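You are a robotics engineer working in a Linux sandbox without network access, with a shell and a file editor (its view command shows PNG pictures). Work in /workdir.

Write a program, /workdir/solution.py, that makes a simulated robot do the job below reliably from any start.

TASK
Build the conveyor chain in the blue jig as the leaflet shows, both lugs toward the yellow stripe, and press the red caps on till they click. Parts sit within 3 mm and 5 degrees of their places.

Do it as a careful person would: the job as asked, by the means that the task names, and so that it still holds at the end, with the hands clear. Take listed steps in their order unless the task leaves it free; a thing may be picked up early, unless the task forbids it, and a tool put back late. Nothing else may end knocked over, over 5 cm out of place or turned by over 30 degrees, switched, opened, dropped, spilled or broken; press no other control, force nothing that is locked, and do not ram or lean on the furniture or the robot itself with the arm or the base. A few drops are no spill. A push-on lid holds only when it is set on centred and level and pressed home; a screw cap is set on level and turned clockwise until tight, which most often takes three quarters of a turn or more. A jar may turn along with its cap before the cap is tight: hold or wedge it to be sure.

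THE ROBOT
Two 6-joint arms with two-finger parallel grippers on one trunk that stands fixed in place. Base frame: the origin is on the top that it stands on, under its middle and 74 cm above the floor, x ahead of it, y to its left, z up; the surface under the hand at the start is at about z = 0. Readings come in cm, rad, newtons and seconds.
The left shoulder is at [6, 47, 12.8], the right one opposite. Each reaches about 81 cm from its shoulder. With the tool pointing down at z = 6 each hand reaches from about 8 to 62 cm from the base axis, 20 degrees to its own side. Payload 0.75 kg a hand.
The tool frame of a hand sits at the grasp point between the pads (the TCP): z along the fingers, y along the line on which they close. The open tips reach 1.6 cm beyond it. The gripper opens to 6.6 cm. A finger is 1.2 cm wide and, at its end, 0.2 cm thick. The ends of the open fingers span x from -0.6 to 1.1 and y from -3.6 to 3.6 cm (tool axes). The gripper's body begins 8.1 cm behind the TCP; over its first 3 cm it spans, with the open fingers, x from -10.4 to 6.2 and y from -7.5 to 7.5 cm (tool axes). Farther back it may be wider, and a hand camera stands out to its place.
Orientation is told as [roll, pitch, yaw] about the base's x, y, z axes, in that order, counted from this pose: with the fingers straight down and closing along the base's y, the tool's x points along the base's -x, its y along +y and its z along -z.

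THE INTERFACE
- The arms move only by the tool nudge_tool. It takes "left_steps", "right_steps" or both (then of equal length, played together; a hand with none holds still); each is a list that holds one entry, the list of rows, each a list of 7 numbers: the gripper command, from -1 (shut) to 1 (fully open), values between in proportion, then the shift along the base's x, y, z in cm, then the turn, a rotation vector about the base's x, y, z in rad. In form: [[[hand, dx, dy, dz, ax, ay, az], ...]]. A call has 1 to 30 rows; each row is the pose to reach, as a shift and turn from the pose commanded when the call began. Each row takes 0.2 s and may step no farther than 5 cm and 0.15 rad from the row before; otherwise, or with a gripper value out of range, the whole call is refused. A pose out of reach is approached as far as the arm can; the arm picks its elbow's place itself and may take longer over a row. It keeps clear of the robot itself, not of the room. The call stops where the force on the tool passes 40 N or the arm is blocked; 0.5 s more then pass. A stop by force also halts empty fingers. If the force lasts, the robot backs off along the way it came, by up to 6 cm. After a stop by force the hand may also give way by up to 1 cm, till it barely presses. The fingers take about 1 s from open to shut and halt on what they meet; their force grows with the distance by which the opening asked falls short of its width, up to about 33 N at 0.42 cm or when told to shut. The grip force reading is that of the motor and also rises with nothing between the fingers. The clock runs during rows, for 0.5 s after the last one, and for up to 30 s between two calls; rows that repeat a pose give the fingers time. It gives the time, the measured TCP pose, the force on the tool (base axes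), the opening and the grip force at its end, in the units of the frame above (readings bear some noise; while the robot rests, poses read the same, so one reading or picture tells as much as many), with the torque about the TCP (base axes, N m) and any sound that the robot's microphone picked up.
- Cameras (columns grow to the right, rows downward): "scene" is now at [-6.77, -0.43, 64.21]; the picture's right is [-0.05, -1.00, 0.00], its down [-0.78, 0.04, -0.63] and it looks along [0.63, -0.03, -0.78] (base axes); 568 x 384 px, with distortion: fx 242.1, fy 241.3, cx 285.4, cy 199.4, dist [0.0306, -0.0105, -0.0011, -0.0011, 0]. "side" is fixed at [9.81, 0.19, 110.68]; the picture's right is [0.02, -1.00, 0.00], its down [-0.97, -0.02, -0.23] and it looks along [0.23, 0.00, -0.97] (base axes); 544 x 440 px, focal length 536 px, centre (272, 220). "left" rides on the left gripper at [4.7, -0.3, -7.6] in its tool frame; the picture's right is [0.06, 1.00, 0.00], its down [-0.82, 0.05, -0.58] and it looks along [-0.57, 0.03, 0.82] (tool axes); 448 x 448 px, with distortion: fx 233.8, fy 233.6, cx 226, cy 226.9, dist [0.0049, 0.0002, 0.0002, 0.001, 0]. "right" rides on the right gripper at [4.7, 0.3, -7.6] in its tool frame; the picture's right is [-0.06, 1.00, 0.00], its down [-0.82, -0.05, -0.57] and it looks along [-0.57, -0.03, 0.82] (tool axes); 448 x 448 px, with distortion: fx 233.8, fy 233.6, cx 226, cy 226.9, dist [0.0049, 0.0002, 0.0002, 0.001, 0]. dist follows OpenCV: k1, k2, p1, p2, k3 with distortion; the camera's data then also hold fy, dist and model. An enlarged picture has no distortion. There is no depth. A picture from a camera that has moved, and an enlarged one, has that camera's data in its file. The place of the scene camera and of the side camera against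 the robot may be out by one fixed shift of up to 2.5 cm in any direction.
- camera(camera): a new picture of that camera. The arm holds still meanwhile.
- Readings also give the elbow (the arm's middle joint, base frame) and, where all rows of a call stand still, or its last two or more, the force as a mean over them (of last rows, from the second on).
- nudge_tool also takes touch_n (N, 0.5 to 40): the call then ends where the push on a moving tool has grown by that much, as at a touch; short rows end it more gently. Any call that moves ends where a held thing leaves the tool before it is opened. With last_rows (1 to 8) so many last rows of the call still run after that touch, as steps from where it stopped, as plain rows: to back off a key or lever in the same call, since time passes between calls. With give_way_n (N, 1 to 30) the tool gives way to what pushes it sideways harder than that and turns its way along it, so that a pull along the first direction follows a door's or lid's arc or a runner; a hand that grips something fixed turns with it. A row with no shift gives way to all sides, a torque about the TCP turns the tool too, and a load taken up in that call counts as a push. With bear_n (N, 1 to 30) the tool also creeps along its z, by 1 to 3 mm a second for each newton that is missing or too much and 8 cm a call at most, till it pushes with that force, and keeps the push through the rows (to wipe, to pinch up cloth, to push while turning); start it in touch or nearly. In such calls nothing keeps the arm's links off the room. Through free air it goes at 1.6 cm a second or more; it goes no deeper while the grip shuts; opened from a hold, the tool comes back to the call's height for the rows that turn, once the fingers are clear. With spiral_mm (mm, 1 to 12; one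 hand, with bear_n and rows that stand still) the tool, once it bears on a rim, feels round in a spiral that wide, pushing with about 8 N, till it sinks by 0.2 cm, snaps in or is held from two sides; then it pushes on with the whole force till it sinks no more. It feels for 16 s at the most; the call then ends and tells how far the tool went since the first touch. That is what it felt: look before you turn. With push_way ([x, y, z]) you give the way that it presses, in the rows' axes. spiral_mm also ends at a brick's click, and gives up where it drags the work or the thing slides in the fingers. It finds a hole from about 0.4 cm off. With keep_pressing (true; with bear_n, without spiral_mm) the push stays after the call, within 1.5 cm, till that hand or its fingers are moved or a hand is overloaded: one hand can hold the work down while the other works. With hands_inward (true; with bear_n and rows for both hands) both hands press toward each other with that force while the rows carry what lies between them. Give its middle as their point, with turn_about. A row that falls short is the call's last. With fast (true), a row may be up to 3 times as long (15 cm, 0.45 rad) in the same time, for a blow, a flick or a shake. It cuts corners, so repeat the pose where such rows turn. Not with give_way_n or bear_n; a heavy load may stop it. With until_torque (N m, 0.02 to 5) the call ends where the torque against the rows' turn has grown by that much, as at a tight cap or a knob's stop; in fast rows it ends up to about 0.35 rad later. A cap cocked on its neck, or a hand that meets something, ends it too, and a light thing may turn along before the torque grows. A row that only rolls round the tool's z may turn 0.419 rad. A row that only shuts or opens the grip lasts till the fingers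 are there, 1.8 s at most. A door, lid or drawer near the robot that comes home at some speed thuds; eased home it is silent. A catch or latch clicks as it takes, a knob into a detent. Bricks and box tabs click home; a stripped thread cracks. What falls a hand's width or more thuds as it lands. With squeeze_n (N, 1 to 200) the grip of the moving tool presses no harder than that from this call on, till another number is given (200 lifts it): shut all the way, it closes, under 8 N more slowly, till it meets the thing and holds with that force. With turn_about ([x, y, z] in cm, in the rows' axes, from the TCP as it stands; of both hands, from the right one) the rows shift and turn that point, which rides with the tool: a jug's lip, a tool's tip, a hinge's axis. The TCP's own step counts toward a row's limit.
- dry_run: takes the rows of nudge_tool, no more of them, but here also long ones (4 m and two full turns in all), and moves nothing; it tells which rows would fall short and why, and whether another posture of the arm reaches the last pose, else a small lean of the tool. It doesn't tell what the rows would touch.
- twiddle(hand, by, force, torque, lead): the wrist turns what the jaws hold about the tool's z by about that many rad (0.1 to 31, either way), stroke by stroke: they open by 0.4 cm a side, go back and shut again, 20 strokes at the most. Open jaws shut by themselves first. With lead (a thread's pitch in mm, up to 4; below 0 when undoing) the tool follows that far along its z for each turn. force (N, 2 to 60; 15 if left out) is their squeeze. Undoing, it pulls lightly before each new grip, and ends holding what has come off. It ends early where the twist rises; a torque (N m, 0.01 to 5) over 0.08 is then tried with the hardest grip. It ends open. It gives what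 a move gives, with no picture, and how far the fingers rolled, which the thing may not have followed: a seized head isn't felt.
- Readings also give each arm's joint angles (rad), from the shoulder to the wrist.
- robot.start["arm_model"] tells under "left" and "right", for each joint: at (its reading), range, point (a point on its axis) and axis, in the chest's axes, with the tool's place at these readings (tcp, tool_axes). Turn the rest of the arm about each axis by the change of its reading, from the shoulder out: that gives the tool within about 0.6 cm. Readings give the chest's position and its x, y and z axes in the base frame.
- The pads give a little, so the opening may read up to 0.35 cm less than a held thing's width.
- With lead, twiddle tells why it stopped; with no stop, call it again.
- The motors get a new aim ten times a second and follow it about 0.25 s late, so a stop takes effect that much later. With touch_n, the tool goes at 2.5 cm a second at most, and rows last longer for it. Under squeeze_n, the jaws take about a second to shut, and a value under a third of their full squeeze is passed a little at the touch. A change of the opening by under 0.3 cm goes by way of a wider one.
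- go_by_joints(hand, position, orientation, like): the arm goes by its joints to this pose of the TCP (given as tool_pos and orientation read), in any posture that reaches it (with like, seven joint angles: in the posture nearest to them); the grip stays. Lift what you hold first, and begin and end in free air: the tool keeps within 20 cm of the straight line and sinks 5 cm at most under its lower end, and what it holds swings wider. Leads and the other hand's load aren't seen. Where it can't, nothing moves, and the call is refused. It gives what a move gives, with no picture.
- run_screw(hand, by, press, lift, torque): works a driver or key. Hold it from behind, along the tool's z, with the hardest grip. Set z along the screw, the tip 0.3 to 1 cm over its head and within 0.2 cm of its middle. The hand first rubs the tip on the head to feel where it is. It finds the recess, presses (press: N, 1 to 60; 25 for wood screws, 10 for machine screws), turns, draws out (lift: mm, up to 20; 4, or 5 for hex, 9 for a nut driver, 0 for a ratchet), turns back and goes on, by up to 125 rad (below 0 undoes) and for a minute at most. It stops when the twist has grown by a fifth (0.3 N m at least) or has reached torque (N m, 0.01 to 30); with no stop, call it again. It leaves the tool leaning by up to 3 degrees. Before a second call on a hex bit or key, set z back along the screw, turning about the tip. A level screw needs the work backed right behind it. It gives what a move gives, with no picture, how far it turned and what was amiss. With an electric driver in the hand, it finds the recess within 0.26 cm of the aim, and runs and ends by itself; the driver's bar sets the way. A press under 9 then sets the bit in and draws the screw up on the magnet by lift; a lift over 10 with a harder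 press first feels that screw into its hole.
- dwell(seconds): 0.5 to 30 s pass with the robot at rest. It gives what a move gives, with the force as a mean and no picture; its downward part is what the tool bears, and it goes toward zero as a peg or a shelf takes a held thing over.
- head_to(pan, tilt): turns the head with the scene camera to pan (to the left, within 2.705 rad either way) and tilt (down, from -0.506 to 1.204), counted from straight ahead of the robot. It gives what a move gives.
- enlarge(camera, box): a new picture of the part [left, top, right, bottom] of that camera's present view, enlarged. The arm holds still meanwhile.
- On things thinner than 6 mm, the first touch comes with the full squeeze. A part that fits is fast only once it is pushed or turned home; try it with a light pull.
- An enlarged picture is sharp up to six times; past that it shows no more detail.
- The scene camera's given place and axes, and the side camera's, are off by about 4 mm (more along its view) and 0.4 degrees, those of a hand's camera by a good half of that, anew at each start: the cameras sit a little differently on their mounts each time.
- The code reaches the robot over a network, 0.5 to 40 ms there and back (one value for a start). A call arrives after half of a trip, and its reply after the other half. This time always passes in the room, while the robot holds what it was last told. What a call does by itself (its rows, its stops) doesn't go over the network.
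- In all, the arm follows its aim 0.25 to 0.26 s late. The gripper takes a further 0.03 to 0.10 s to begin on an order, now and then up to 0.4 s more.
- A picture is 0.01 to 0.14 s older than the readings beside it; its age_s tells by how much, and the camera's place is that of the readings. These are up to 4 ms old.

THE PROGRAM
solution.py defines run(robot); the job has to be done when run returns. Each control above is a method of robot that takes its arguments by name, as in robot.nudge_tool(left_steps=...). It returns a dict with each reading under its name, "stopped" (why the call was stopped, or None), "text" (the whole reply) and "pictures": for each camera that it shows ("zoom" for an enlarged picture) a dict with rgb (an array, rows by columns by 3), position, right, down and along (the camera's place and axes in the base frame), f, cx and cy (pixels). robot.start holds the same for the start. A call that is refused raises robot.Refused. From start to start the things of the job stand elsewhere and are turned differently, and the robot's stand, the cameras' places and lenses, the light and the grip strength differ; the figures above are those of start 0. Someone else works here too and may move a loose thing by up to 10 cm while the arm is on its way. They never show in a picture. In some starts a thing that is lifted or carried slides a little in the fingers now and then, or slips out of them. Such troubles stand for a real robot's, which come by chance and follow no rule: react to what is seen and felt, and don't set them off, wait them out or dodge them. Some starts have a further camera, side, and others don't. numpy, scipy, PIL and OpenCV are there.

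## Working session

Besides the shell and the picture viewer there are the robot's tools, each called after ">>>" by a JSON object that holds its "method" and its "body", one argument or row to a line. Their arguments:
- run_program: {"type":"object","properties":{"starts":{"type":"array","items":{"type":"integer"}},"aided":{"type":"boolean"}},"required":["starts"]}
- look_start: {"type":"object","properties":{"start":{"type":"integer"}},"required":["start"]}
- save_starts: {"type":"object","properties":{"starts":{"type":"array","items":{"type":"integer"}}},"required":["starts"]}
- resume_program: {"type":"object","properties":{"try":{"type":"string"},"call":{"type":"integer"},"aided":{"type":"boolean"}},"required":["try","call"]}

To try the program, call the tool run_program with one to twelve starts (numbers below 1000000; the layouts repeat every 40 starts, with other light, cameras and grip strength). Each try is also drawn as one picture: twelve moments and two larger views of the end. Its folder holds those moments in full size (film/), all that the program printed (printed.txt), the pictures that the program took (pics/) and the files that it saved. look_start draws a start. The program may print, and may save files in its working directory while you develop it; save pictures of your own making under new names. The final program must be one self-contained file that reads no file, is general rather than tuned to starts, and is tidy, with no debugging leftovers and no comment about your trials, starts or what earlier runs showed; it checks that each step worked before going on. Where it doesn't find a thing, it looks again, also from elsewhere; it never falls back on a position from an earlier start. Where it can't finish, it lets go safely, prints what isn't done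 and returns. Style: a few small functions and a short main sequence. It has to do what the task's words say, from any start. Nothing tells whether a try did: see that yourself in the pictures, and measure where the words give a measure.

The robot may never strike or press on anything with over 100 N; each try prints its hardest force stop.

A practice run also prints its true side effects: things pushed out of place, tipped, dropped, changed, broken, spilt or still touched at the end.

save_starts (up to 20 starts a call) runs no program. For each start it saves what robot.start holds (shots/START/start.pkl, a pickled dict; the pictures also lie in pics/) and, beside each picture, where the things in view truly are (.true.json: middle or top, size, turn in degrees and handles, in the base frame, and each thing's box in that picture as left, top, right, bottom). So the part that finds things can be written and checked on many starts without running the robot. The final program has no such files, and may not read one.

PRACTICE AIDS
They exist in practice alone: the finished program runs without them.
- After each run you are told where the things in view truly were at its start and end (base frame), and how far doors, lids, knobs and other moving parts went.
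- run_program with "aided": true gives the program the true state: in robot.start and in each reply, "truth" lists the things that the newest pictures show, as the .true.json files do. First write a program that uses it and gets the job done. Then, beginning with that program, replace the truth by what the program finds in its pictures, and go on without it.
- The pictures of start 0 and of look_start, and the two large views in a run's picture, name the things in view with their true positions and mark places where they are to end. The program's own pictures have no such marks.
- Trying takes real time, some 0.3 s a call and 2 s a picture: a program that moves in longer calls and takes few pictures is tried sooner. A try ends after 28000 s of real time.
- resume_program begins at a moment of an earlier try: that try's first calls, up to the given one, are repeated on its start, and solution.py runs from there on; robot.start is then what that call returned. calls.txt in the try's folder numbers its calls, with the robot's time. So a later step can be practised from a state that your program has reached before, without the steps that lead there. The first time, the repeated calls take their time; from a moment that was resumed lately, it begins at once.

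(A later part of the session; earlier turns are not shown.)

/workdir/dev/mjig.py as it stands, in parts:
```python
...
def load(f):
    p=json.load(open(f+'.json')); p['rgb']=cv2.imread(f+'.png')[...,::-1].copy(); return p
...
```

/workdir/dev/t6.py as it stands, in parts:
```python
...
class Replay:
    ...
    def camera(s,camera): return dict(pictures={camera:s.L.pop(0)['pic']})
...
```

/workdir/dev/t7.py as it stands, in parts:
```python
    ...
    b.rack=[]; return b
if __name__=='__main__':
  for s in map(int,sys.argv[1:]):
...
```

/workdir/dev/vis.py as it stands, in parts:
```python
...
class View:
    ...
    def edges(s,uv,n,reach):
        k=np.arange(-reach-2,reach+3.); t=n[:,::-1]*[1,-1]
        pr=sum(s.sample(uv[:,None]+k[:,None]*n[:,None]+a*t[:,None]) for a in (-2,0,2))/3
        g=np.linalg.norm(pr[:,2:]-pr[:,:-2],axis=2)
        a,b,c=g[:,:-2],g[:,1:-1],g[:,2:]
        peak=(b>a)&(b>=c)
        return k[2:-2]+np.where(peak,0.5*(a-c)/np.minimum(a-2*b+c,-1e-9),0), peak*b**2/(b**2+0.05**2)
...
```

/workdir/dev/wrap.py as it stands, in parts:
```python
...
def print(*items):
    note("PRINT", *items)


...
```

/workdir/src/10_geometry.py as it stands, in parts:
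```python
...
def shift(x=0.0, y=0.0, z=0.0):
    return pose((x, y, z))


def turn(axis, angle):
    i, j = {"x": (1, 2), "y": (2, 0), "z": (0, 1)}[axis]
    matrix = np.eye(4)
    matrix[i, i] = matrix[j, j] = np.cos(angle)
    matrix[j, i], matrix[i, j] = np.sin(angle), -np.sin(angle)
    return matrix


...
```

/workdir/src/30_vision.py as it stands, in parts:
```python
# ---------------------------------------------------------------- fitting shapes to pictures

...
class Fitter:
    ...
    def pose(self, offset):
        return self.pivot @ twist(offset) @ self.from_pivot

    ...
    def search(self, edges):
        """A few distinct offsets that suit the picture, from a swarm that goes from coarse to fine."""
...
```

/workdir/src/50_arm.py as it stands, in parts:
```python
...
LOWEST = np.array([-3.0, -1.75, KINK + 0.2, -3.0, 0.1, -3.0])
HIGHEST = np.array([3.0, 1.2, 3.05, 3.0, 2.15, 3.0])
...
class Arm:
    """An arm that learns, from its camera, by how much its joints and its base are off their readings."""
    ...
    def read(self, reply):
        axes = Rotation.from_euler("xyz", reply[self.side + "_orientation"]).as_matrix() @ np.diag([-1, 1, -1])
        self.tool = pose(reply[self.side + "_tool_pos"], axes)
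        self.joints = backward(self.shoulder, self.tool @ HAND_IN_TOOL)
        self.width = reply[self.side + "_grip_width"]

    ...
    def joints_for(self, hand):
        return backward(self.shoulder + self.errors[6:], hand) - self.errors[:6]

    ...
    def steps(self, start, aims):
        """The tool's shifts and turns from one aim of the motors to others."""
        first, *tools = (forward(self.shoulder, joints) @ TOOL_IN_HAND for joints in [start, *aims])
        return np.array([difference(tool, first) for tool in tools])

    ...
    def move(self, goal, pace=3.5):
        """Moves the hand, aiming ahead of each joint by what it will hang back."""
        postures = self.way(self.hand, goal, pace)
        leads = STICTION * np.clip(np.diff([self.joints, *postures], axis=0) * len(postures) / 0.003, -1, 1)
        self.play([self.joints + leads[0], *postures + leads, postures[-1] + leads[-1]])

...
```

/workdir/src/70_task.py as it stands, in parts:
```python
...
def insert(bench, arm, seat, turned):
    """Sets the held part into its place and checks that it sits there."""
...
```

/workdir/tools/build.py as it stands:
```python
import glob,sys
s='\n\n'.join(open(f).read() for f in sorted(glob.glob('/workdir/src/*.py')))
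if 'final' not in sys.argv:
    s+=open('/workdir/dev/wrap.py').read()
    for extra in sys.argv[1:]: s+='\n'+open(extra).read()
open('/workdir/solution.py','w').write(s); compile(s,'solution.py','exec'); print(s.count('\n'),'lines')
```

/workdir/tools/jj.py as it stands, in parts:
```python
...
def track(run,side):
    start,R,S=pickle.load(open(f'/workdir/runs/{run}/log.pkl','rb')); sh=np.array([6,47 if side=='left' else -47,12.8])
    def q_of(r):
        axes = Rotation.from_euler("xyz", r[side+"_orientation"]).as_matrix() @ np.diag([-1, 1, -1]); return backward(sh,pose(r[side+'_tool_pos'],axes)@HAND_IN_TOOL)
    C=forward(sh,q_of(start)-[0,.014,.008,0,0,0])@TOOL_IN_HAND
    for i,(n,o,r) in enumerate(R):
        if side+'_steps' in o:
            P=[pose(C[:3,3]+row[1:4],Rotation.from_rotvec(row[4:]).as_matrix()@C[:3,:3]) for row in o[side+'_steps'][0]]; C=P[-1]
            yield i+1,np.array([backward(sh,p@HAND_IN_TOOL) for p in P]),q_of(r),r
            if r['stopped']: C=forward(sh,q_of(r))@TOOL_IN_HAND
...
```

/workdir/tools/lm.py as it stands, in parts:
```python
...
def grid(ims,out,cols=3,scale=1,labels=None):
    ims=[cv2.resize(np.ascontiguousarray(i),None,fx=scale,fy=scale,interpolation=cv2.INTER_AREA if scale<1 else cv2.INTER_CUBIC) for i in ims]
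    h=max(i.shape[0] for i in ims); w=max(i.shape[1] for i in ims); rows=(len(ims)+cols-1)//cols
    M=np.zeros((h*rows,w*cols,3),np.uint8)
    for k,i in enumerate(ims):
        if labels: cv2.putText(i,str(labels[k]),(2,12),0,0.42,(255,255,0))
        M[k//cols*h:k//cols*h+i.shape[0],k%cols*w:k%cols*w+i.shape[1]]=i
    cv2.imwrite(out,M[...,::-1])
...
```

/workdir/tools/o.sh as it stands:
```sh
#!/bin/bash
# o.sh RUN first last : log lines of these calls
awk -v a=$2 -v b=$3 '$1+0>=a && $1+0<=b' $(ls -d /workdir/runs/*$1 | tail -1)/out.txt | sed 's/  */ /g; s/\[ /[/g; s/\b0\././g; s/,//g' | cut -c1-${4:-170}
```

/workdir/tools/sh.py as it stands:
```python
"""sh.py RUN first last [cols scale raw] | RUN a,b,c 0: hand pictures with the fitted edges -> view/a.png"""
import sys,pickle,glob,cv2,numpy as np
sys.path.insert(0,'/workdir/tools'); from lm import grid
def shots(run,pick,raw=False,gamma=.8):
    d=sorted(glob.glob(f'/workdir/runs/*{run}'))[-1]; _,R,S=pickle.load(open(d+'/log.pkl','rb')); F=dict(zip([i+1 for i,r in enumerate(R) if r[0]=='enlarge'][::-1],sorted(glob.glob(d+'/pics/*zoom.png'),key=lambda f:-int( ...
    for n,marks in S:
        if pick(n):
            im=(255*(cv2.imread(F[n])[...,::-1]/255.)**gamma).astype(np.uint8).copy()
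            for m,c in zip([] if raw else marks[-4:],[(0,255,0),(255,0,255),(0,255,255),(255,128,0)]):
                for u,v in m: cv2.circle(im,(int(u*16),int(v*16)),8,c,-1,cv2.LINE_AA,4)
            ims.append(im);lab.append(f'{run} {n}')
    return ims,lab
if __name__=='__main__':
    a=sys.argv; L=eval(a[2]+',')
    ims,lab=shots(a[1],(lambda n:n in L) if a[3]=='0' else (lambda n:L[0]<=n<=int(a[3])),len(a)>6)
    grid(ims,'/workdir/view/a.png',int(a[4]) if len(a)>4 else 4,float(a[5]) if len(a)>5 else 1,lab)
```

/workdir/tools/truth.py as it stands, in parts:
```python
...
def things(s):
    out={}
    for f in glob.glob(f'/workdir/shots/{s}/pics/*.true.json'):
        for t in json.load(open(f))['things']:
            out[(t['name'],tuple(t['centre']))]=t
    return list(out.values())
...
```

View /workdir/view/a.png

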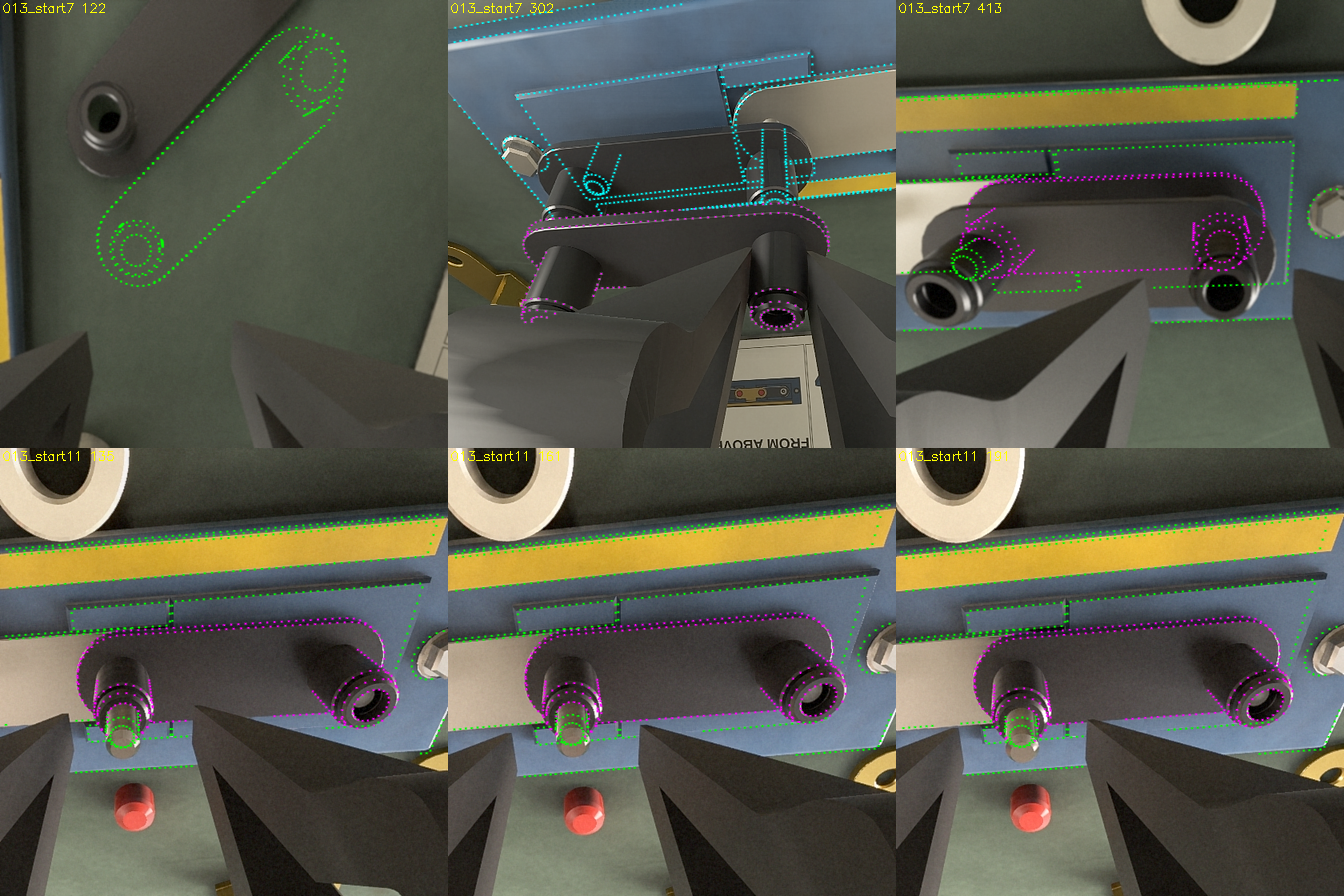

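```bash
cd /workdir && bash tools/o.sh 013_start7 176 193 170 | grep -v " settle \|see_load"; echo; bash tools/o.sh 013_start11 19 30 170 | grep fit;  bash tools/o.sh 013_start11 62 161 130 | grep -v " settle \|see_load\| move \| grip "; python - <<'E'
import sys; sys.path.insert(0,'/workdir/tools')
from sh import *
a,l=shots('013_start7',lambda n:183<=n<=193); b,m=shots('013_start11',lambda n:115<=n<135)
grid(a+b,'/workdir/view/a.png',3,1,l+m)
E
```

```text
 176 l grip 310.50 [45.61 5.89 .82] w 1.53 F [-2.2 1.3 .3]
 177 l move 312.80 [45.63 5.98 9.69] [.02 .08 -.31 .45 .25 -.35] w 1.53 F [-.6 -.1 -4.6]
 179 l move 323.90 [35.61 -5.8 9.63] [-.05 .08 -.37 .91 -.06 .03] w 1.53 F [-3.3 7.6 -1.9]
 181 HELD [1.38 -2.42 -1.41 -8.56 18.48 -48.94]
 181 fit learn 343 .86 [-.64 -.02 -.04 .25 .28 .03] z .01
 181 ALIGN [-.59 -.09 -1.39 -.41 .18 -.03]
 186 HELD [1.38 -2.41 -1.41 -8.39 18.68 -49.06]
 186 fit align 361 .85 [.01 .02 .02 -.06 -.06 .01] z .06
 186 ALIGN [.02 . .02 -.01 .18 .25]
 187 l move 333.70 [35.3 -5.98 6.33] [-.04 -.06 .01 .05 -.06 .08] w 1.53 F [.1 -2.5 .9]
 188 l move 335.20 [35.3 -6. 5.48] [-.03 -.09 .06 -.04 -.01 -.06] w 1.53 F [1.3 -2.3 2.4]
 189 l move 336.80 [35.4 -6.01 4.92] [.07 -.09 .34 -.27 -.27 .16] w 1.53 F [1.0 -2.0 4.2]
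 189 REST bush link [.09 .07 2.2 .27 -.27 .16]
 190 l grip 337.70 [35.41 -5.98 4.91] w 1.53 F [.5 1.6 -1.9]
 191 l grip 338.70 [35.38 -5.9 4.9 ] w 3.03 F [-2.2 4.5 -2.0]
 192 l move 340.40 [35.37 -5.98 7.4 ] [-. -.08 -. .02 .17 .15] w 3.03 F [.3 -.8 -4.0]
 193 fit inspect 489 .69 [.01 -.01 -.02 -.27 -.29 .05] z -.02
 193 fit inspect 299 .46 [-.12 -.12 .09 1.59 1.23 -2.64] z 1.96
 193 SEATED bush link 2.00 [-.12 -.12 .09 1.6 1.22 -2.64] .46
 193 PRINT Looking again as the bush link is not seen where it should be.
 193 TROUBLE the bush link is not seen where it should be

 62 PICK pin link [-.03 -.01 -.02 -.01 -.03 .18]
 67 HELD [.34 -2.95 -1.09 -11.84 17.35 -69.37]
 67 fit learn 369 .81 [-.02 -.15 -.04 -.15 -.06 -.04] z -.03
 67 ALIGN [-.05 -.37 -5.17 -.41 -.53 -.32]
 69 HELD [.35 -2.94 -1.06 -11.78 17.53 -69.37]
 69 fit align 274 .85 [.13 .06 .01 -.21 -. -.01] z -.01
 69 ALIGN [-.06 .1 .03 .18 -.06 .14]
 71 REST pin link [-.02 -.04 .06 . .01 .11]
 75 fit inspect 340 .81 [-.04 -.01 .02 .09 -.09 .03] z .00
 75 fit inspect 288 .85 [.03 .02 .01 -.55 .43 .03] z 1.51
 75 SEATED pin link -1.00 [-.03 -.02 .01 .55 -.43 .03] .85
 75 PART pin link 1 [39.87 16.97 . ] left .02 [. 90. .] inf
 79 fit learn 307 .76 [-.25 -.1 .04 . .56 -.05] z .04
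 82 fit pick 240 .78 [-.02 .05 .01 .27 .08 -.19] z .05
 84 PICK pin link [-.01 .07 -.06 -.04 .24 -.01]
 89 HELD [.16 -3.17 -.71 .19 -.38 -89.3 ]
 89 fit learn 632 .77 [-.42 .02 -.25 -.09 2.53 -.1 ] z -.27
 89 ALIGN [-.18 .01 -5.4 -.72 1.69 -.43]
 91 HELD [.18 -3.16 -.7 .44 -.52 -89.49]
 91 fit align 333 .68 [.01 .08 .39 .59 .58 -.1 ] z .26
 91 ALIGN [.05 -.09 .36 .54 -.26 -.15]
 95 REST pin link [.12 -.02 -.1 .04 -.48 -.11]
 99 fit inspect 407 .74 [.13 -.03 -.21 1.05 -.35 .04] z .01
 99 fit inspect 269 .77 [-.01 .06 .07 .61 -.28 -.11] z 1.56
 99 SEATED pin link 1.00 [-.01 .06 .07 .61 -.28 -.11] .77
 99 PART bush link 2 [42.96 -15.03 -. ] right .01 [. 90. .] inf
 105 fit learn 309 .78 [-.11 -.14 -.03 .18 .03 -.56] z -.04
 108 fit pick 280 .78 [.04 .05 .04 -.01 -.04 -.02] z .01
 111 PICK bush link [. .05 -.01 .12 .06 .15]
 116 HELD [-.02 -3.17 -.57 -.34 .04 -89.61]
 116 fit learn 566 .75 [-.23 -.06 -.22 -.3 2.87 .06] z -.26
 116 ALIGN [.07 .05 -1.68 -.03 2.63 -.15]
 121 HELD [-.01 -3.17 -.57 -.23 .01 -89.58]
 121 fit align 508 .70 [.01 -.05 -.06 -1.52 -.23 -. ] z -.31
 121 ALIGN [.03 -.01 -.14 -.11 1.77 -.09]
 131 REST bush link [-.08 .07 .26 .14 .44 -.19]
 135 fit inspect 498 .57 [-.02 -.03 -.14 .76 -.21 -.13] z -.49
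 135 fit inspect 274 .78 [-.02 .11 .34 3.4 .82 -.4 ] z 1.89
 135 SEATED bush link 2.00 [-.02 .11 .34 3.41 .79 -.4 ] .78
 135 PART bush link 2 [31.81 -8.44 2.24] right .01 [. 90. .] inf
 139 fit learn 243 .76 [.07 .01 -.31 -.59 1.38 .16] z 1.90
 142 fit pick 260 .70 [-.01 .15 .04 .59 .33 -.26] z 1.99
 144 PICK bush link [-.11 .08 .08 .12 .02 -.42]
 149 HELD [.19 -3.17 -.63 -.02 -.22 -88.52]
 149 fit learn 549 .75 [-.26 -.03 -.13 -.13 2.64 -.05] z -.15
 149 ALIGN [-. .05 -1.6 .68 2.27 -.33]
 152 HELD [.19 -3.17 -.63 -.03 -.32 -88.45]
 152 fit align 508 .70 [.02 -.02 -.09 -1.38 -.34 .1 ] z -.29
 152 ALIGN [.05 -.03 .03 -.28 1.43 -.14]
 157 REST bush link [-.03 -.04 .87 .01 .13 -.16]
 161 fit inspect 535 .56 [-.06 -.01 -.2 1.09 .4 -.02] z -.40
 161 fit inspect 288 .78 [.01 .12 .41 3.73 .17 -.54] z 1.91
 161 SEATED bush link 2.00 [.01 .12 .41 3.73 .13 -.54] .78
 161 PART bush link 2 [31.82 -8.47 2.31] right .01 [. 90. .] inf
```

View /workdir/view/a.png

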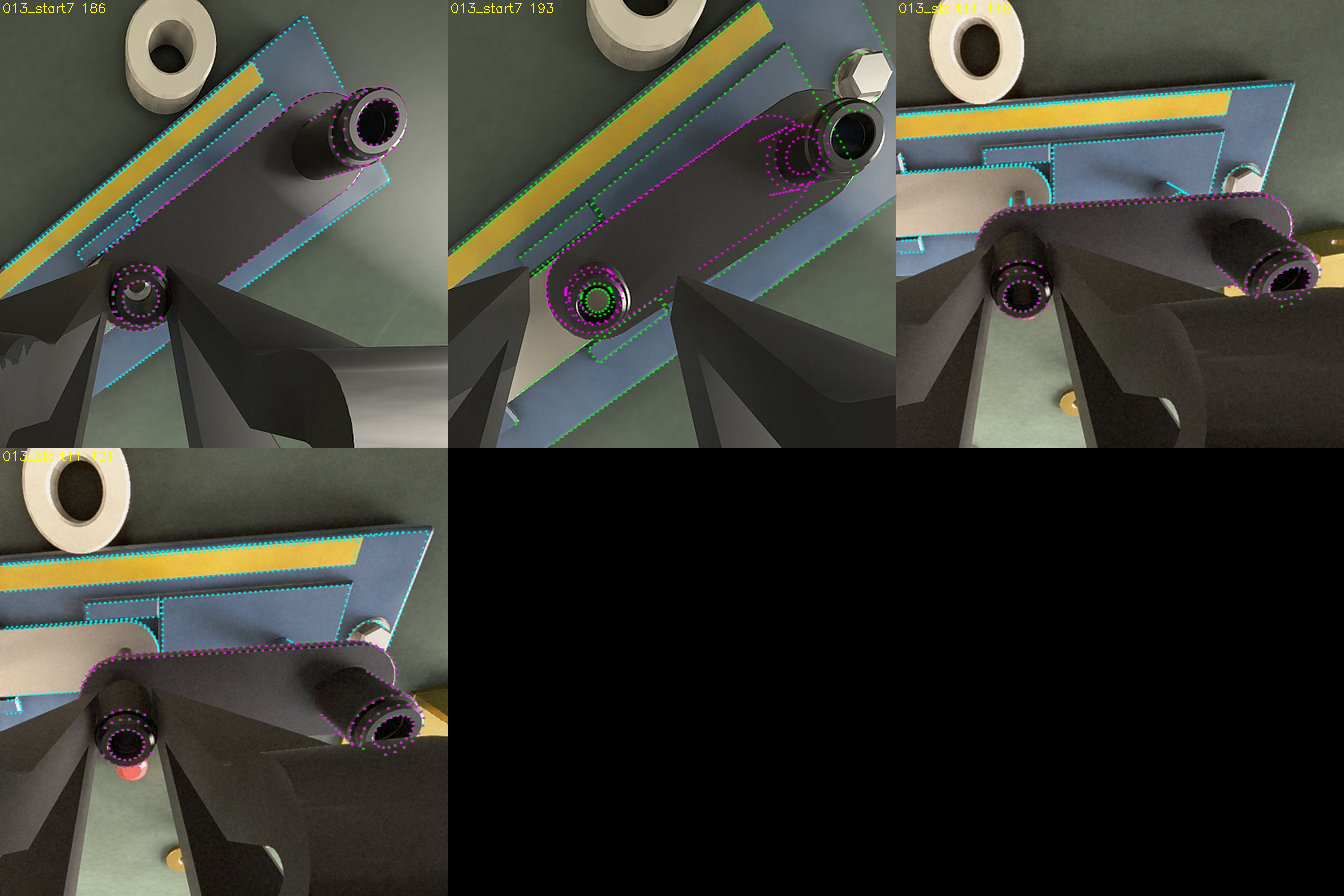

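```bash
cd /workdir && ls runs/013_start0/pics | grep png | sort -n | head -24 | tr '\n' ' '; head -20 runs/013_start0/calls.txt | cut -c1-80; cat > dev/replay.py <<'E'
"""replay.py SRCDIR RUN...: replays recorded runs with the code that made them and stores the inputs of every hand-camera fit"""
import sys,glob,pickle,cv2,numpy as np,types
def replies(d):
    start,R,S=pickle.load(open(d+'/log.pkl','rb'))
    num=lambda f:int(f.split('/')[-1].split('_')[0])
    Z=sorted(glob.glob(d+'/pics/*zoom.png'),key=num); C=sorted(glob.glob(d+'/pics/*scene.png'),key=num)
    for name,key,F in (('enlarge','zoom',Z),('camera','scene',C)):
        for r,f in zip([r for r in R if r[0]==name][::-1],F[::-1]): r[2]['pictures'][key]['file']=f
    return start,R
class Stub:
    Refused=KeyError
    def __init__(s,d): s.start,s.R=replies(d); s.i=0
    def __getattr__(s,name):
        def call(**o):
            n,_,r=s.R[s.i]; s.i+=1; assert n==name,(s.i,n,name)
            r=dict(r,pictures={k:dict(p,rgb=cv2.imread(p['file'])[...,::-1].copy()) for k,p in r['pictures'].items() if 'file' in p})
            if r['pictures']: s.file=list(r['pictures'].values())[0]['file']
            return r
        return call
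if __name__=='__main__':
  for run in sys.argv[2:]:
    M=types.ModuleType('m'); sys.modules['m']=M; G=M.__dict__
    for f in sorted(glob.glob(sys.argv[1]+'/*.py')): exec(compile(open(f).read(),f,'exec'),G)
    d='/workdir/runs/'+run; rob=Stub(d); out=[]; cur={}
    def note(*a):
        if a[0]=='PART': cur.update(kind=a[1],seat=a[2],side=a[4])
    G['note']=note; G['print']=lambda *a:None
    pk=lambda s:(s.edges.astype(np.float32),s.posts,s.solids)
    fit0,look0,behind0=G['fit'],G['Arm'].look,G['behind']
    def behind(view,shape,place,margin=0.05):
        f=behind0(view,shape,place,margin); f.args=(pk(shape),place.copy(),margin); return f
    def look(s,*a):
        v=look0(s,*a); v.tag=dict(call=rob.i,file=rob.file,joints=s.joints.copy(),side=s.side,width=s.width); v.arm=s; return v
    def fit(view,shape,guess,cov,pivot=None,hidden=None):
        found=fit0(view,shape,guess,cov,pivot,hidden)
        if hasattr(view,'tag'):
            who=[sys._getframe(k).f_code.co_name for k in (1,2)]
            out.append(dict(cur,**view.tag,run=run,who=who,focal=view.focal,centre=view.centre,camera=view.camera.copy(),mount=view.arm.mount,clear=np.packbits(view.clear),shape=pk(shape),guess=guess.copy(),cov=cov,pivot=pivot,hidden=getattr(hidden,'args',None),pose=found.pose.copy(),support=found.support,offset=found.offset))
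        return found
    G['fit'],G['Arm'].look,G['behind']=fit,look,behind
    try: G['run'](rob)
    except (AssertionError,IndexError) as e: print(run,'diverged',e)
    pickle.dump(out,open(d+'/fits.pkl','wb')); print(run,rob.i,len(rob.R),len(out),flush=True)
E
(export OMP_NUM_THREADS=1 OPENBLAS_NUM_THREADS=1; time python dev/replay.py keep/src013 013_start{11,0,3,7,9,12} & python dev/replay.py keep/src013 013_start{13,14,15,16,17,18}; wait)
```

```text
000_left.png 000_right.png 000_scene.png 000_side.png 005_scene.png 006_zoom.png 007_zoom.png 008_zoom.png 009_zoom.png 010_zoom.png 011_zoom.png 012_zoom.png 013_zoom.png 014_zoom.png 017_zoom.png 020_zoom.png 024_zoom.png 028_zoom.png 032_zoom.png 036_zoom.png 042_zoom.png 045_zoom.png 054_zoom.png 056_zoom.png 1 2.5 s nudge_tool
2 5.1 s nudge_tool
3 6.2 s head_to
4 6.3 s camera
5 6.3 s enlarge
6 6.4 s enlarge
7 6.4 s enlarge
8 6.5 s enlarge
9 6.5 s enlarge
10 6.5 s enlarge
11 6.6 s enlarge
12 6.6 s enlarge
13 6.7 s enlarge
14 14.9 s nudge_tool
15 14.9 s enlarge
16 18.3 s nudge_tool
17 19.8 s nudge_tool
18 19.9 s enlarge
19 23.5 s nudge_tool
20 25.0 s nudge_tool
013_start13 666 666 219
013_start11 827 827 373
013_start14 839 839 233
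013_start0 628 628 214
013_start15 630 630 217
013_start3 679 679 235
013_start16 621 621 211
013_start17 649 649 233
013_start18 411 411 100
Still running in the background as job /tmp/bash_jobs.1000/0b2441832542 (pid 4482).
```

```bash
cd /workdir && cat > dev/probe_self.py <<'E'
def run(robot):
    arm = Arm(robot, "right")
    arm.move(shift(30, -40, 15) @ turn("z", np.pi))
    out = []
    for az, r, yaw, tilt in product((0, 90), (11.5, 13, 15, 18), range(0, 360, 45), (-35, -20, 0, 20, 35)):
        a = np.radians(az)
        goal = shift(6 + r * np.cos(a), -47 + r * np.sin(a), 0.2) @ turn("z", a + np.radians(yaw + 5)) @ turn("y", -np.radians(tilt))
        ps = [arm.joints_for(shift(z=z) @ goal) for z in (10, 8, 6, 4, 2, 0)]
        if (np.array(ps) < LOWEST).any() or (np.array(ps) > HIGHEST).any():
            out.append((az, r, yaw, tilt, "limit", ps)); continue
        rows = np.insert(arm.steps(arm.aim, [*np.linspace(arm.aim, ps[0], 15)[1:-1], *ps]), 0, 0.4, axis=1)
        try:
            rep = robot.dry_run(right_steps=[rows.tolist()])
            out.append((az, r, yaw, tilt, {k: v for k, v in rep.items() if k != "pictures"}, ps))
        except robot.Refused as e:
            out.append((az, r, yaw, tilt, "refused " + str(e), ps))
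    pickle.dump(out, open("probe.pkl", "wb"))
E
python tools/build.py dev/probe_self.py
```

```text
1306 lines
```

>>> {"method": "run_program", "body": {
  "starts": [18]
}}

```text
start 18: the program crashed; ended at 2 s after 1 calls; force stops 0; side effects: none; picture: runs/014_start18/film.png
truly, at the start (base frame, cm): pin link middle [35.0, -5.0, 2.3], turned 165.0 degrees; lug plate middle [19.5, -26.2, 1.4], turned 74.0 degrees; pin link middle [11.2, 5.6, 2.3], turned -76.0 degrees; lug plate middle [49.5, -42.5, 1.4], turned 17.0 degrees; bush link middle [7.4, 20.0, 1.4], turned -155.0 degrees; inner plate middle [28.1, 26.0, 1.6], turned -76.0 degrees; bush link middle [36.0, 3.7, 1.4], turned 16.0 degrees; inner plate middle [34.0, 27.3, 1.6], turned -79.0 degrees; bush link middle [34.4, -16.0, 1.4], turned 114.0 degrees; inner plate middle [39.8, 28.7, 1.6], turned -76.0 degrees; chain roller middle [9.1, -14.9, 0.9], turned 71.0 degrees; chain roller middle [18.1, -46.3, 0.9], turned 160.0 degrees; chain roller middle [34.5, -26.6, 0.9], turned 96.0 degrees; chain roller middle [28.1, -40.6, 0.9], turned 145.0 degrees; chain roller middle [5.0, -34.1, 0.9], turned 142.0 degrees; chain roller middle [31.9, -49.1, 0.9], turned -132.0 degrees
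truly, at the end (base frame, cm): pin link middle [35.0, -5.0, 2.3], turned 165.0 degrees; lug plate middle [19.5, -26.2, 1.4], turned 74.0 degrees; pin link middle [11.2, 5.6, 2.3], turned -76.0 degrees; lug plate middle [49.5, -42.5, 1.4], turned 17.0 degrees; bush link middle [7.4, 20.0, 1.4], turned -155.0 degrees; inner plate middle [28.1, 26.0, 1.6], turned -76.0 degrees; bush link middle [36.0, 3.7, 1.4], turned 16.0 degrees; inner plate middle [34.0, 27.3, 1.6], turned -79.0 degrees; bush link middle [34.4, -16.0, 1.4], turned 114.0 degrees; inner plate middle [39.8, 28.7, 1.6], turned -76.0 degrees; chain roller middle [9.1, -14.9, 0.9], turned 71.0 degrees; chain roller middle [18.1, -46.3, 0.9], turned 160.0 degrees; chain roller middle [34.5, -26.6, 0.9], turned 96.0 degrees; chain roller middle [28.1, -40.6, 0.9], turned 145.0 degrees; chain roller middle [5.0, -34.1, 0.9], turned 142.0 degrees; chain roller middle [31.9, -49.1, 0.9], turned -132.0 degrees
Traceback (most recent call last):
  File "solution.py", line 1292, in run
    arm.move(shift(30, -40, 15) @ turn("z", np.pi))
    ~~~~~~~~^^^^^^^^^^^^^^^^^^^^^^^^^^^^^^^^^^^^^^^
  File "solution.py", line 651, in move
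    self.play([self.joints + leads[0], *postures + leads, postures[-1] + leads[-1]])
    ~~~~~~~~~^^^^^^^^^^^^^^^^^^^^^^^^^^^^^^^^^^^^^^^^^^^^^^^^^^^^^^^^^^^^^^^^^^^^^^^
  File "solution.py", line 1264, in _logged_play
    r = _REPLIES[-1][2]
        ~~~~~~~~^^^^
IndexError: list index out of range
```

```bash
cd /workdir && sed -i 's/^def run(robot):/def _run(robot):/' dev/probe_self.py && python tools/build.py dev/probe_self.py
```

```text
1306 lines
```

>>> {"method": "run_program", "body": {
  "starts": [18]
}}

```text
start 18: the program ran to its end; ended at 14 s after 279 calls; force stops 0; side effects: none; picture: runs/015_start18/film.png
truly, at the start (base frame, cm): pin link middle [35.0, -5.0, 2.3], turned 165.0 degrees; lug plate middle [19.5, -26.2, 1.4], turned 74.0 degrees; pin link middle [11.2, 5.6, 2.3], turned -76.0 degrees; lug plate middle [49.5, -42.5, 1.4], turned 17.0 degrees; bush link middle [7.4, 20.0, 1.4], turned -155.0 degrees; inner plate middle [28.1, 26.0, 1.6], turned -76.0 degrees; bush link middle [36.0, 3.7, 1.4], turned 16.0 degrees; inner plate middle [34.0, 27.3, 1.6], turned -79.0 degrees; bush link middle [34.4, -16.0, 1.4], turned 114.0 degrees; inner plate middle [39.8, 28.7, 1.6], turned -76.0 degrees; chain roller middle [9.1, -14.9, 0.9], turned 71.0 degrees; chain roller middle [18.1, -46.3, 0.9], turned 160.0 degrees; chain roller middle [34.5, -26.6, 0.9], turned 96.0 degrees; chain roller middle [28.1, -40.6, 0.9], turned 145.0 degrees; chain roller middle [5.0, -34.1, 0.9], turned 142.0 degrees; chain roller middle [31.9, -49.1, 0.9], turned -132.0 degrees
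truly, at the end (base frame, cm): pin link middle [35.0, -5.0, 2.3], turned 165.0 degrees; lug plate middle [19.5, -26.2, 1.4], turned 74.0 degrees; pin link middle [11.2, 5.6, 2.3], turned -76.0 degrees; lug plate middle [49.5, -42.5, 1.4], turned 17.0 degrees; bush link middle [7.4, 20.0, 1.4], turned -155.0 degrees; inner plate middle [28.1, 26.0, 1.6], turned -76.0 degrees; bush link middle [36.0, 3.7, 1.4], turned 16.0 degrees; inner plate middle [34.0, 27.3, 1.6], turned -79.0 degrees; bush link middle [34.4, -16.0, 1.4], turned 114.0 degrees; inner plate middle [39.8, 28.7, 1.6], turned -76.0 degrees; chain roller middle [9.1, -14.9, 0.9], turned 71.0 degrees; chain roller middle [18.1, -46.3, 0.9], turned 160.0 degrees; chain roller middle [34.5, -26.6, 0.9], turned 96.0 degrees; chain roller middle [28.1, -40.6, 0.9], turned 145.0 degrees; chain roller middle [5.0, -34.1, 0.9], turned 142.0 degrees; chain roller middle [31.9, -49.1, 0.9], turned -132.0 degrees
calls 279 troubles 0 parts 0 rests 0
```

```bash
cd /workdir && python tools/build.py && python - <<'E'
import pickle,re,collections
o=pickle.load(open('runs/015_start18/probe.pkl','rb'))
seen=set()
for e in o:
    t=e[4] if isinstance(e[4],str) else e[4]['text']
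    k=re.sub(r'[-\d., ]+','',t)[:70]
    if k not in seen: seen.add(k); print(e[:4],t[:420]); 
print([list(e[4]) for e in o if not isinstance(e[4],str)][0])
E
```

```text
1288 lines
(0, 11.5, 0, -35) limit
(0, 11.5, 45, -35) right hand would fall short: row 15, 16, 17, 18, 19 (row 15: the arm would meet the robot's body; short by 0.9 cm and 0.0 rad; no clear posture reaches the last pose from here)
(0, 13, 180, 20) every row is in reach
(90, 11.5, 270, -35) right hand would fall short: row 14, 15, 16, 17, 18, 19 (row 14: joint 6 at its end (1 is at the shoulder); short by 0.4 cm and 0.96 rad; no clear posture reaches the last pose from here)
['stopped', 'text', 'right hand would fall short']
```

```bash
cd /workdir && python - <<'E'
import pickle,re,collections
o=pickle.load(open('runs/015_start18/probe.pkl','rb'))
T=collections.defaultdict(str)
for az,r,yaw,tilt,rep,ps in o:
    if isinstance(rep,str): c='L'
    elif 'every row' in rep['text']: c='.'
    else:
        m=re.search(r'\(row (\d+): (\w+)',rep['text']); c=str(min(19-int(m[1]),9)) if m[2]=='the' else 'j'
    T[az,r]+=c+(' ' if tilt==35 else '')
print('yaw          '+' '.join(f'{y:<5d}' for y in range(0,360,45)))
for k,v in T.items(): print(f'{str(k):12s}',v)
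E
```

```text
yaw          0     45    90    135   180   225   270   315  
(0, 11.5)    LLLLL 44445 44444 74444 L4433 54444 44444 44457 
(0, 13)      LLL5L 44444 44444 54444 L21.. 44444 44444 44446 
(0, 15)      LLL4L .2233 33333 432.. L1... 3321. 33333 .1234 
(0, 18)      LLL2L ...12 00... 21... L0... 21... ...00 ...12 
(90, 11.5)   LLLLL 44446 44444 74444 L4444 54444 jjjj5 jjjjj 
(90, 13)     LLL5L 44444 44444 5331. L31.. 44444 jjjj5 jjjjj 
(90, 15)     LLL4L .2333 33332 421.. L1... 4331. jjjjj jjjjj 
(90, 18)     LLL2L ...12 00... 2.... L1... 21... jjjjj jjjjj 
```

```bash
cd /workdir && cat /tmp/bash_jobs.1000/0b2441832542/stdout | tail -3; cat tools/truth.py; python - <<'E'
import sys; sys.path.insert(0,'tools')
from truth import things
import numpy as np
for s in range(20):
    T=things(s)
    if s==0: print(str(T)[:400])
    L=[]
    for t in (T.values() if isinstance(T,dict) else T):
        p=t.get('middle') or t.get('top')
        for sy in (47,-47):
            r=np.hypot(p[0]-6,p[1]-sy)
            if r<19: L.append((round(r,1),t['name'],p[:2]))
    print(s,sorted(L))
E
```

```text
013_start17 649 649 233
013_start18 411 411 100
013_start7 580 580 6701
import json,glob,pickle
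def things(s):
    out={}
    for f in glob.glob(f'/workdir/shots/{s}/pics/*.true.json'):
        for t in json.load(open(f))['things']:
            out[(t['name'],tuple(t['centre']))]=t
    return list(out.values())
if __name__=='__main__':
  for s in range(20):
    T=things(s)
    d=pickle.load(open(f'shots/{s}/start.pkl','rb'))
    p=d['pictures']
    print(s,len(T),sorted(set((t['name'],tuple(t['size']),tuple(t['foot_top_z'])) for t in T)))
    print('   ',d['chest position'],d['chest axes'][0],d['head pan, tilt'],p['scene']['position'],p['scene']['f'],p['scene']['rgb'].shape,p['left']['f'],p['left']['rgb'].shape,p['left']['dist'],p.get('side',{}).get('position'),p.get('side',{}).get('f'))
[{'name': 'pin link', 'centre': [27.1, 6.5, 2.3], 'size': [9.1, 2.8, 4.5], 'yaw': 130.0, 'tilt': 0, 'foot_top_z': [0.0, 4.5], 'box': [66, 6, 149, 89]}, {'name': 'lug plate', 'centre': [30.3, -27.1, 1.4], 'size': [9.1, 3.8, 2.7], 'yaw': -86.0, 'tilt': 0, 'foot_top_z': [0.0, 2.7]}, {'name': 'pin link', 'centre': [18.5, 29.2, 2.3], 'size': [9.1, 2.8, 4.5], 'yaw': 144.0, 'tilt': 0, 'foot_top_z': [0.0,Traceback (most recent call last):
  File "<stdin>", line 11, in <module>
TypeError: 'NoneType' object is not subscriptable
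```

```bash
cd /workdir && python - <<'E'
import sys; sys.path.insert(0,'tools')
from truth import things
import numpy as np
L=[]
for s in range(20):
    for t in things(s):
        p=t['centre']
        for sy in (47,-47):
            r=np.hypot(p[0]-6,p[1]-sy)
            if r<18.5: L.append((round(float(r),1),s,t['name'],p[:2]))
print(sorted(L))
E
cat > dev/probe_self.py <<'E'
def _run(robot):
    arm = Arm(robot, "right")
    out = []
    for opening in 6.6, 4.4:
      arm.opening = opening
      arm.move(shift(30, -40, 15) @ turn("z", np.pi))
      for az, (yaw, tilt), z in product((0, 45, 90), ((180, 0), (180, 10), (180, 20), (180, 35), (180, 50), (135, 0), (135, 25), (90, 0), (45, 0), (45, -25), (10, 0), (10, -25)), (0.2, 3, 6, 9)):
        if opening > 6 and (az or z != 3):
            continue
        a, lo, hi = np.radians(az), 8, 24
        for _ in range(6):
            r = (lo + hi) / 2
            goal = shift(6 + r * np.cos(a), -47 + r * np.sin(a), z) @ turn("z", a + np.radians(yaw)) @ turn("y", -np.radians(tilt))
            ps = [arm.joints_for(shift(d * np.cos(a), d * np.sin(a), d) @ goal) for d in (10, 5, 0)]
            rows = np.insert(arm.steps(arm.aim, [*np.linspace(arm.aim, ps[0], 6)[1:-1], *ps]), 0, 2 * opening / 6.6 - 1, axis=1)
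            if "every row" in robot.dry_run(right_steps=[rows.tolist()])["text"]:
                hi = r
            else:
                lo = r
        out.append((opening, az, yaw, tilt, z, hi))
    pickle.dump(out, open("probe.pkl", "wb"))
E
python tools/build.py dev/probe_self.py
```

```text
[(12.1, 18, 'chain roller', [18.1, -46.3]), (12.9, 18, 'chain roller', [5.0, -34.1]), (14.4, 12, 'pin link', [7.2, 32.7]), (14.5, 11, 'pin link', [6.0, 32.5]), (14.7, 12, 'lug plate', [8.2, -32.5]), (17.6, 1, 'chain roller', [23.6, -47.4]), (18.1, 19, 'lug plate', [24.0, -48.7]), (18.2, 4, 'chain roller', [17.0, -32.5]), (18.2, 17, 'chain roller', [0.8, -29.6])]
1310 lines
```

>>> {"method": "run_program", "body": {
  "starts": [18]
}}

```text
start 18: the program ran to its end; ended at 38 s after 938 calls; force stops 0; side effects: none; picture: runs/016_start18/film.png
truly, at the start (base frame, cm): pin link middle [35.0, -5.0, 2.3], turned 165.0 degrees; lug plate middle [19.5, -26.2, 1.4], turned 74.0 degrees; pin link middle [11.2, 5.6, 2.3], turned -76.0 degrees; lug plate middle [49.5, -42.5, 1.4], turned 17.0 degrees; bush link middle [7.4, 20.0, 1.4], turned -155.0 degrees; inner plate middle [28.1, 26.0, 1.6], turned -76.0 degrees; bush link middle [36.0, 3.7, 1.4], turned 16.0 degrees; inner plate middle [34.0, 27.3, 1.6], turned -79.0 degrees; bush link middle [34.4, -16.0, 1.4], turned 114.0 degrees; inner plate middle [39.8, 28.7, 1.6], turned -76.0 degrees; chain roller middle [9.1, -14.9, 0.9], turned 71.0 degrees; chain roller middle [18.1, -46.3, 0.9], turned 160.0 degrees; chain roller middle [34.5, -26.6, 0.9], turned 96.0 degrees; chain roller middle [28.1, -40.6, 0.9], turned 145.0 degrees; chain roller middle [5.0, -34.1, 0.9], turned 142.0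 degrees; chain roller middle [31.9, -49.1, 0.9], turned -132.0 degrees
truly, at the end (base frame, cm): pin link middle [35.0, -5.0, 2.3], turned 165.0 degrees; lug plate middle [19.5, -26.2, 1.4], turned 74.0 degrees; pin link middle [11.2, 5.6, 2.3], turned -76.0 degrees; lug plate middle [49.5, -42.5, 1.4], turned 17.0 degrees; bush link middle [7.4, 20.0, 1.4], turned -155.0 degrees; inner plate middle [28.1, 26.0, 1.6], turned -76.0 degrees; bush link middle [36.0, 3.7, 1.4], turned 16.0 degrees; inner plate middle [34.0, 27.3, 1.6], turned -79.0 degrees; bush link middle [34.4, -16.0, 1.4], turned 114.0 degrees; inner plate middle [39.8, 28.7, 1.6], turned -76.0 degrees; chain roller middle [9.1, -14.9, 0.9], turned 71.0 degrees; chain roller middle [18.1, -46.3, 0.9], turned 160.0 degrees; chain roller middle [34.5, -26.6, 0.9], turned 96.0 degrees; chain roller middle [28.1, -40.6, 0.9], turned 145.0 degrees; chain roller middle [5.0, -34.1, 0.9], turned 142.0 degrees; chain roller middle [31.9, -49.1, 0.9], turned -132.0 degrees
calls 938 troubles 0 parts 0 rests 0
```

```bash
cd /workdir && python tools/build.py && python - <<'E'
import pickle,re,collections,glob
o=pickle.load(open(sorted(glob.glob('runs/*_start18/probe.pkl'))[-1],'rb'))
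T=collections.defaultdict(str)
for op,az,yaw,tilt,z,r in o: T[yaw,tilt]+=('| ' if z==.2 else '')+f'{r:5.1f} '
for k,v in T.items(): print(f'{str(k):10s}',v)
E
```

```text
1288 lines
(180, 0)    12.8 |  13.5  12.8  12.0   8.2 |  13.5  12.8  12.2   8.2 |  13.5  12.8  12.0   8.2 
(180, 10)   11.5 |  12.2  11.8  11.8   8.2 |  12.2  12.0  12.0   8.2 |  12.2  12.0  11.8   8.2 
(180, 20)   11.5 |  11.2  11.5  11.8   8.2 |  11.2  12.0  12.0   8.2 |  11.2  11.8  11.8  10.2 
(180, 35)   11.5 |  10.2  11.5  11.5  10.2 |  10.5  11.8  11.8   8.2 |  10.5  11.8  11.8  10.5 
(180, 50)   11.2 |   9.2  11.2  11.2   8.2 |   9.5  11.8  11.8   8.2 |   9.5  11.5  11.5  11.0 
(135, 0)    16.2 |  16.0  15.2  14.0   8.5 |  16.5  15.8  14.5   8.5 |  15.0  14.5  13.0   8.5 
(135, 25)   14.2 |  14.0  13.5  13.2   8.8 |  14.0  13.8  13.8   8.8 |  12.8  12.2  12.2  10.8 
(90, 0)     16.8 |  16.0  15.8  14.2   9.2 |  16.2  16.0  14.8   9.0 |  15.8  15.5  14.2   9.0 
(45, 0)     16.5 |  16.2  15.5  14.0   9.0 |  16.8  16.0  14.5   9.0 |  16.2  16.0  14.2   9.0 
(45, -25)   14.5 |  14.0  14.0  13.2   8.2 |  13.8  13.5  13.5   9.5 |  14.0  14.0  13.5  12.0 
(10, 0)     14.0 |  16.0  14.0  12.5   8.2 |  16.0  14.0  12.5   8.2 |  16.0  14.0  12.8   8.2 
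(10, -25)   11.8 |  11.8  11.8  11.8   8.2 |  11.2  11.8  11.8   8.2 |  11.5  11.8  11.8  10.5 
```

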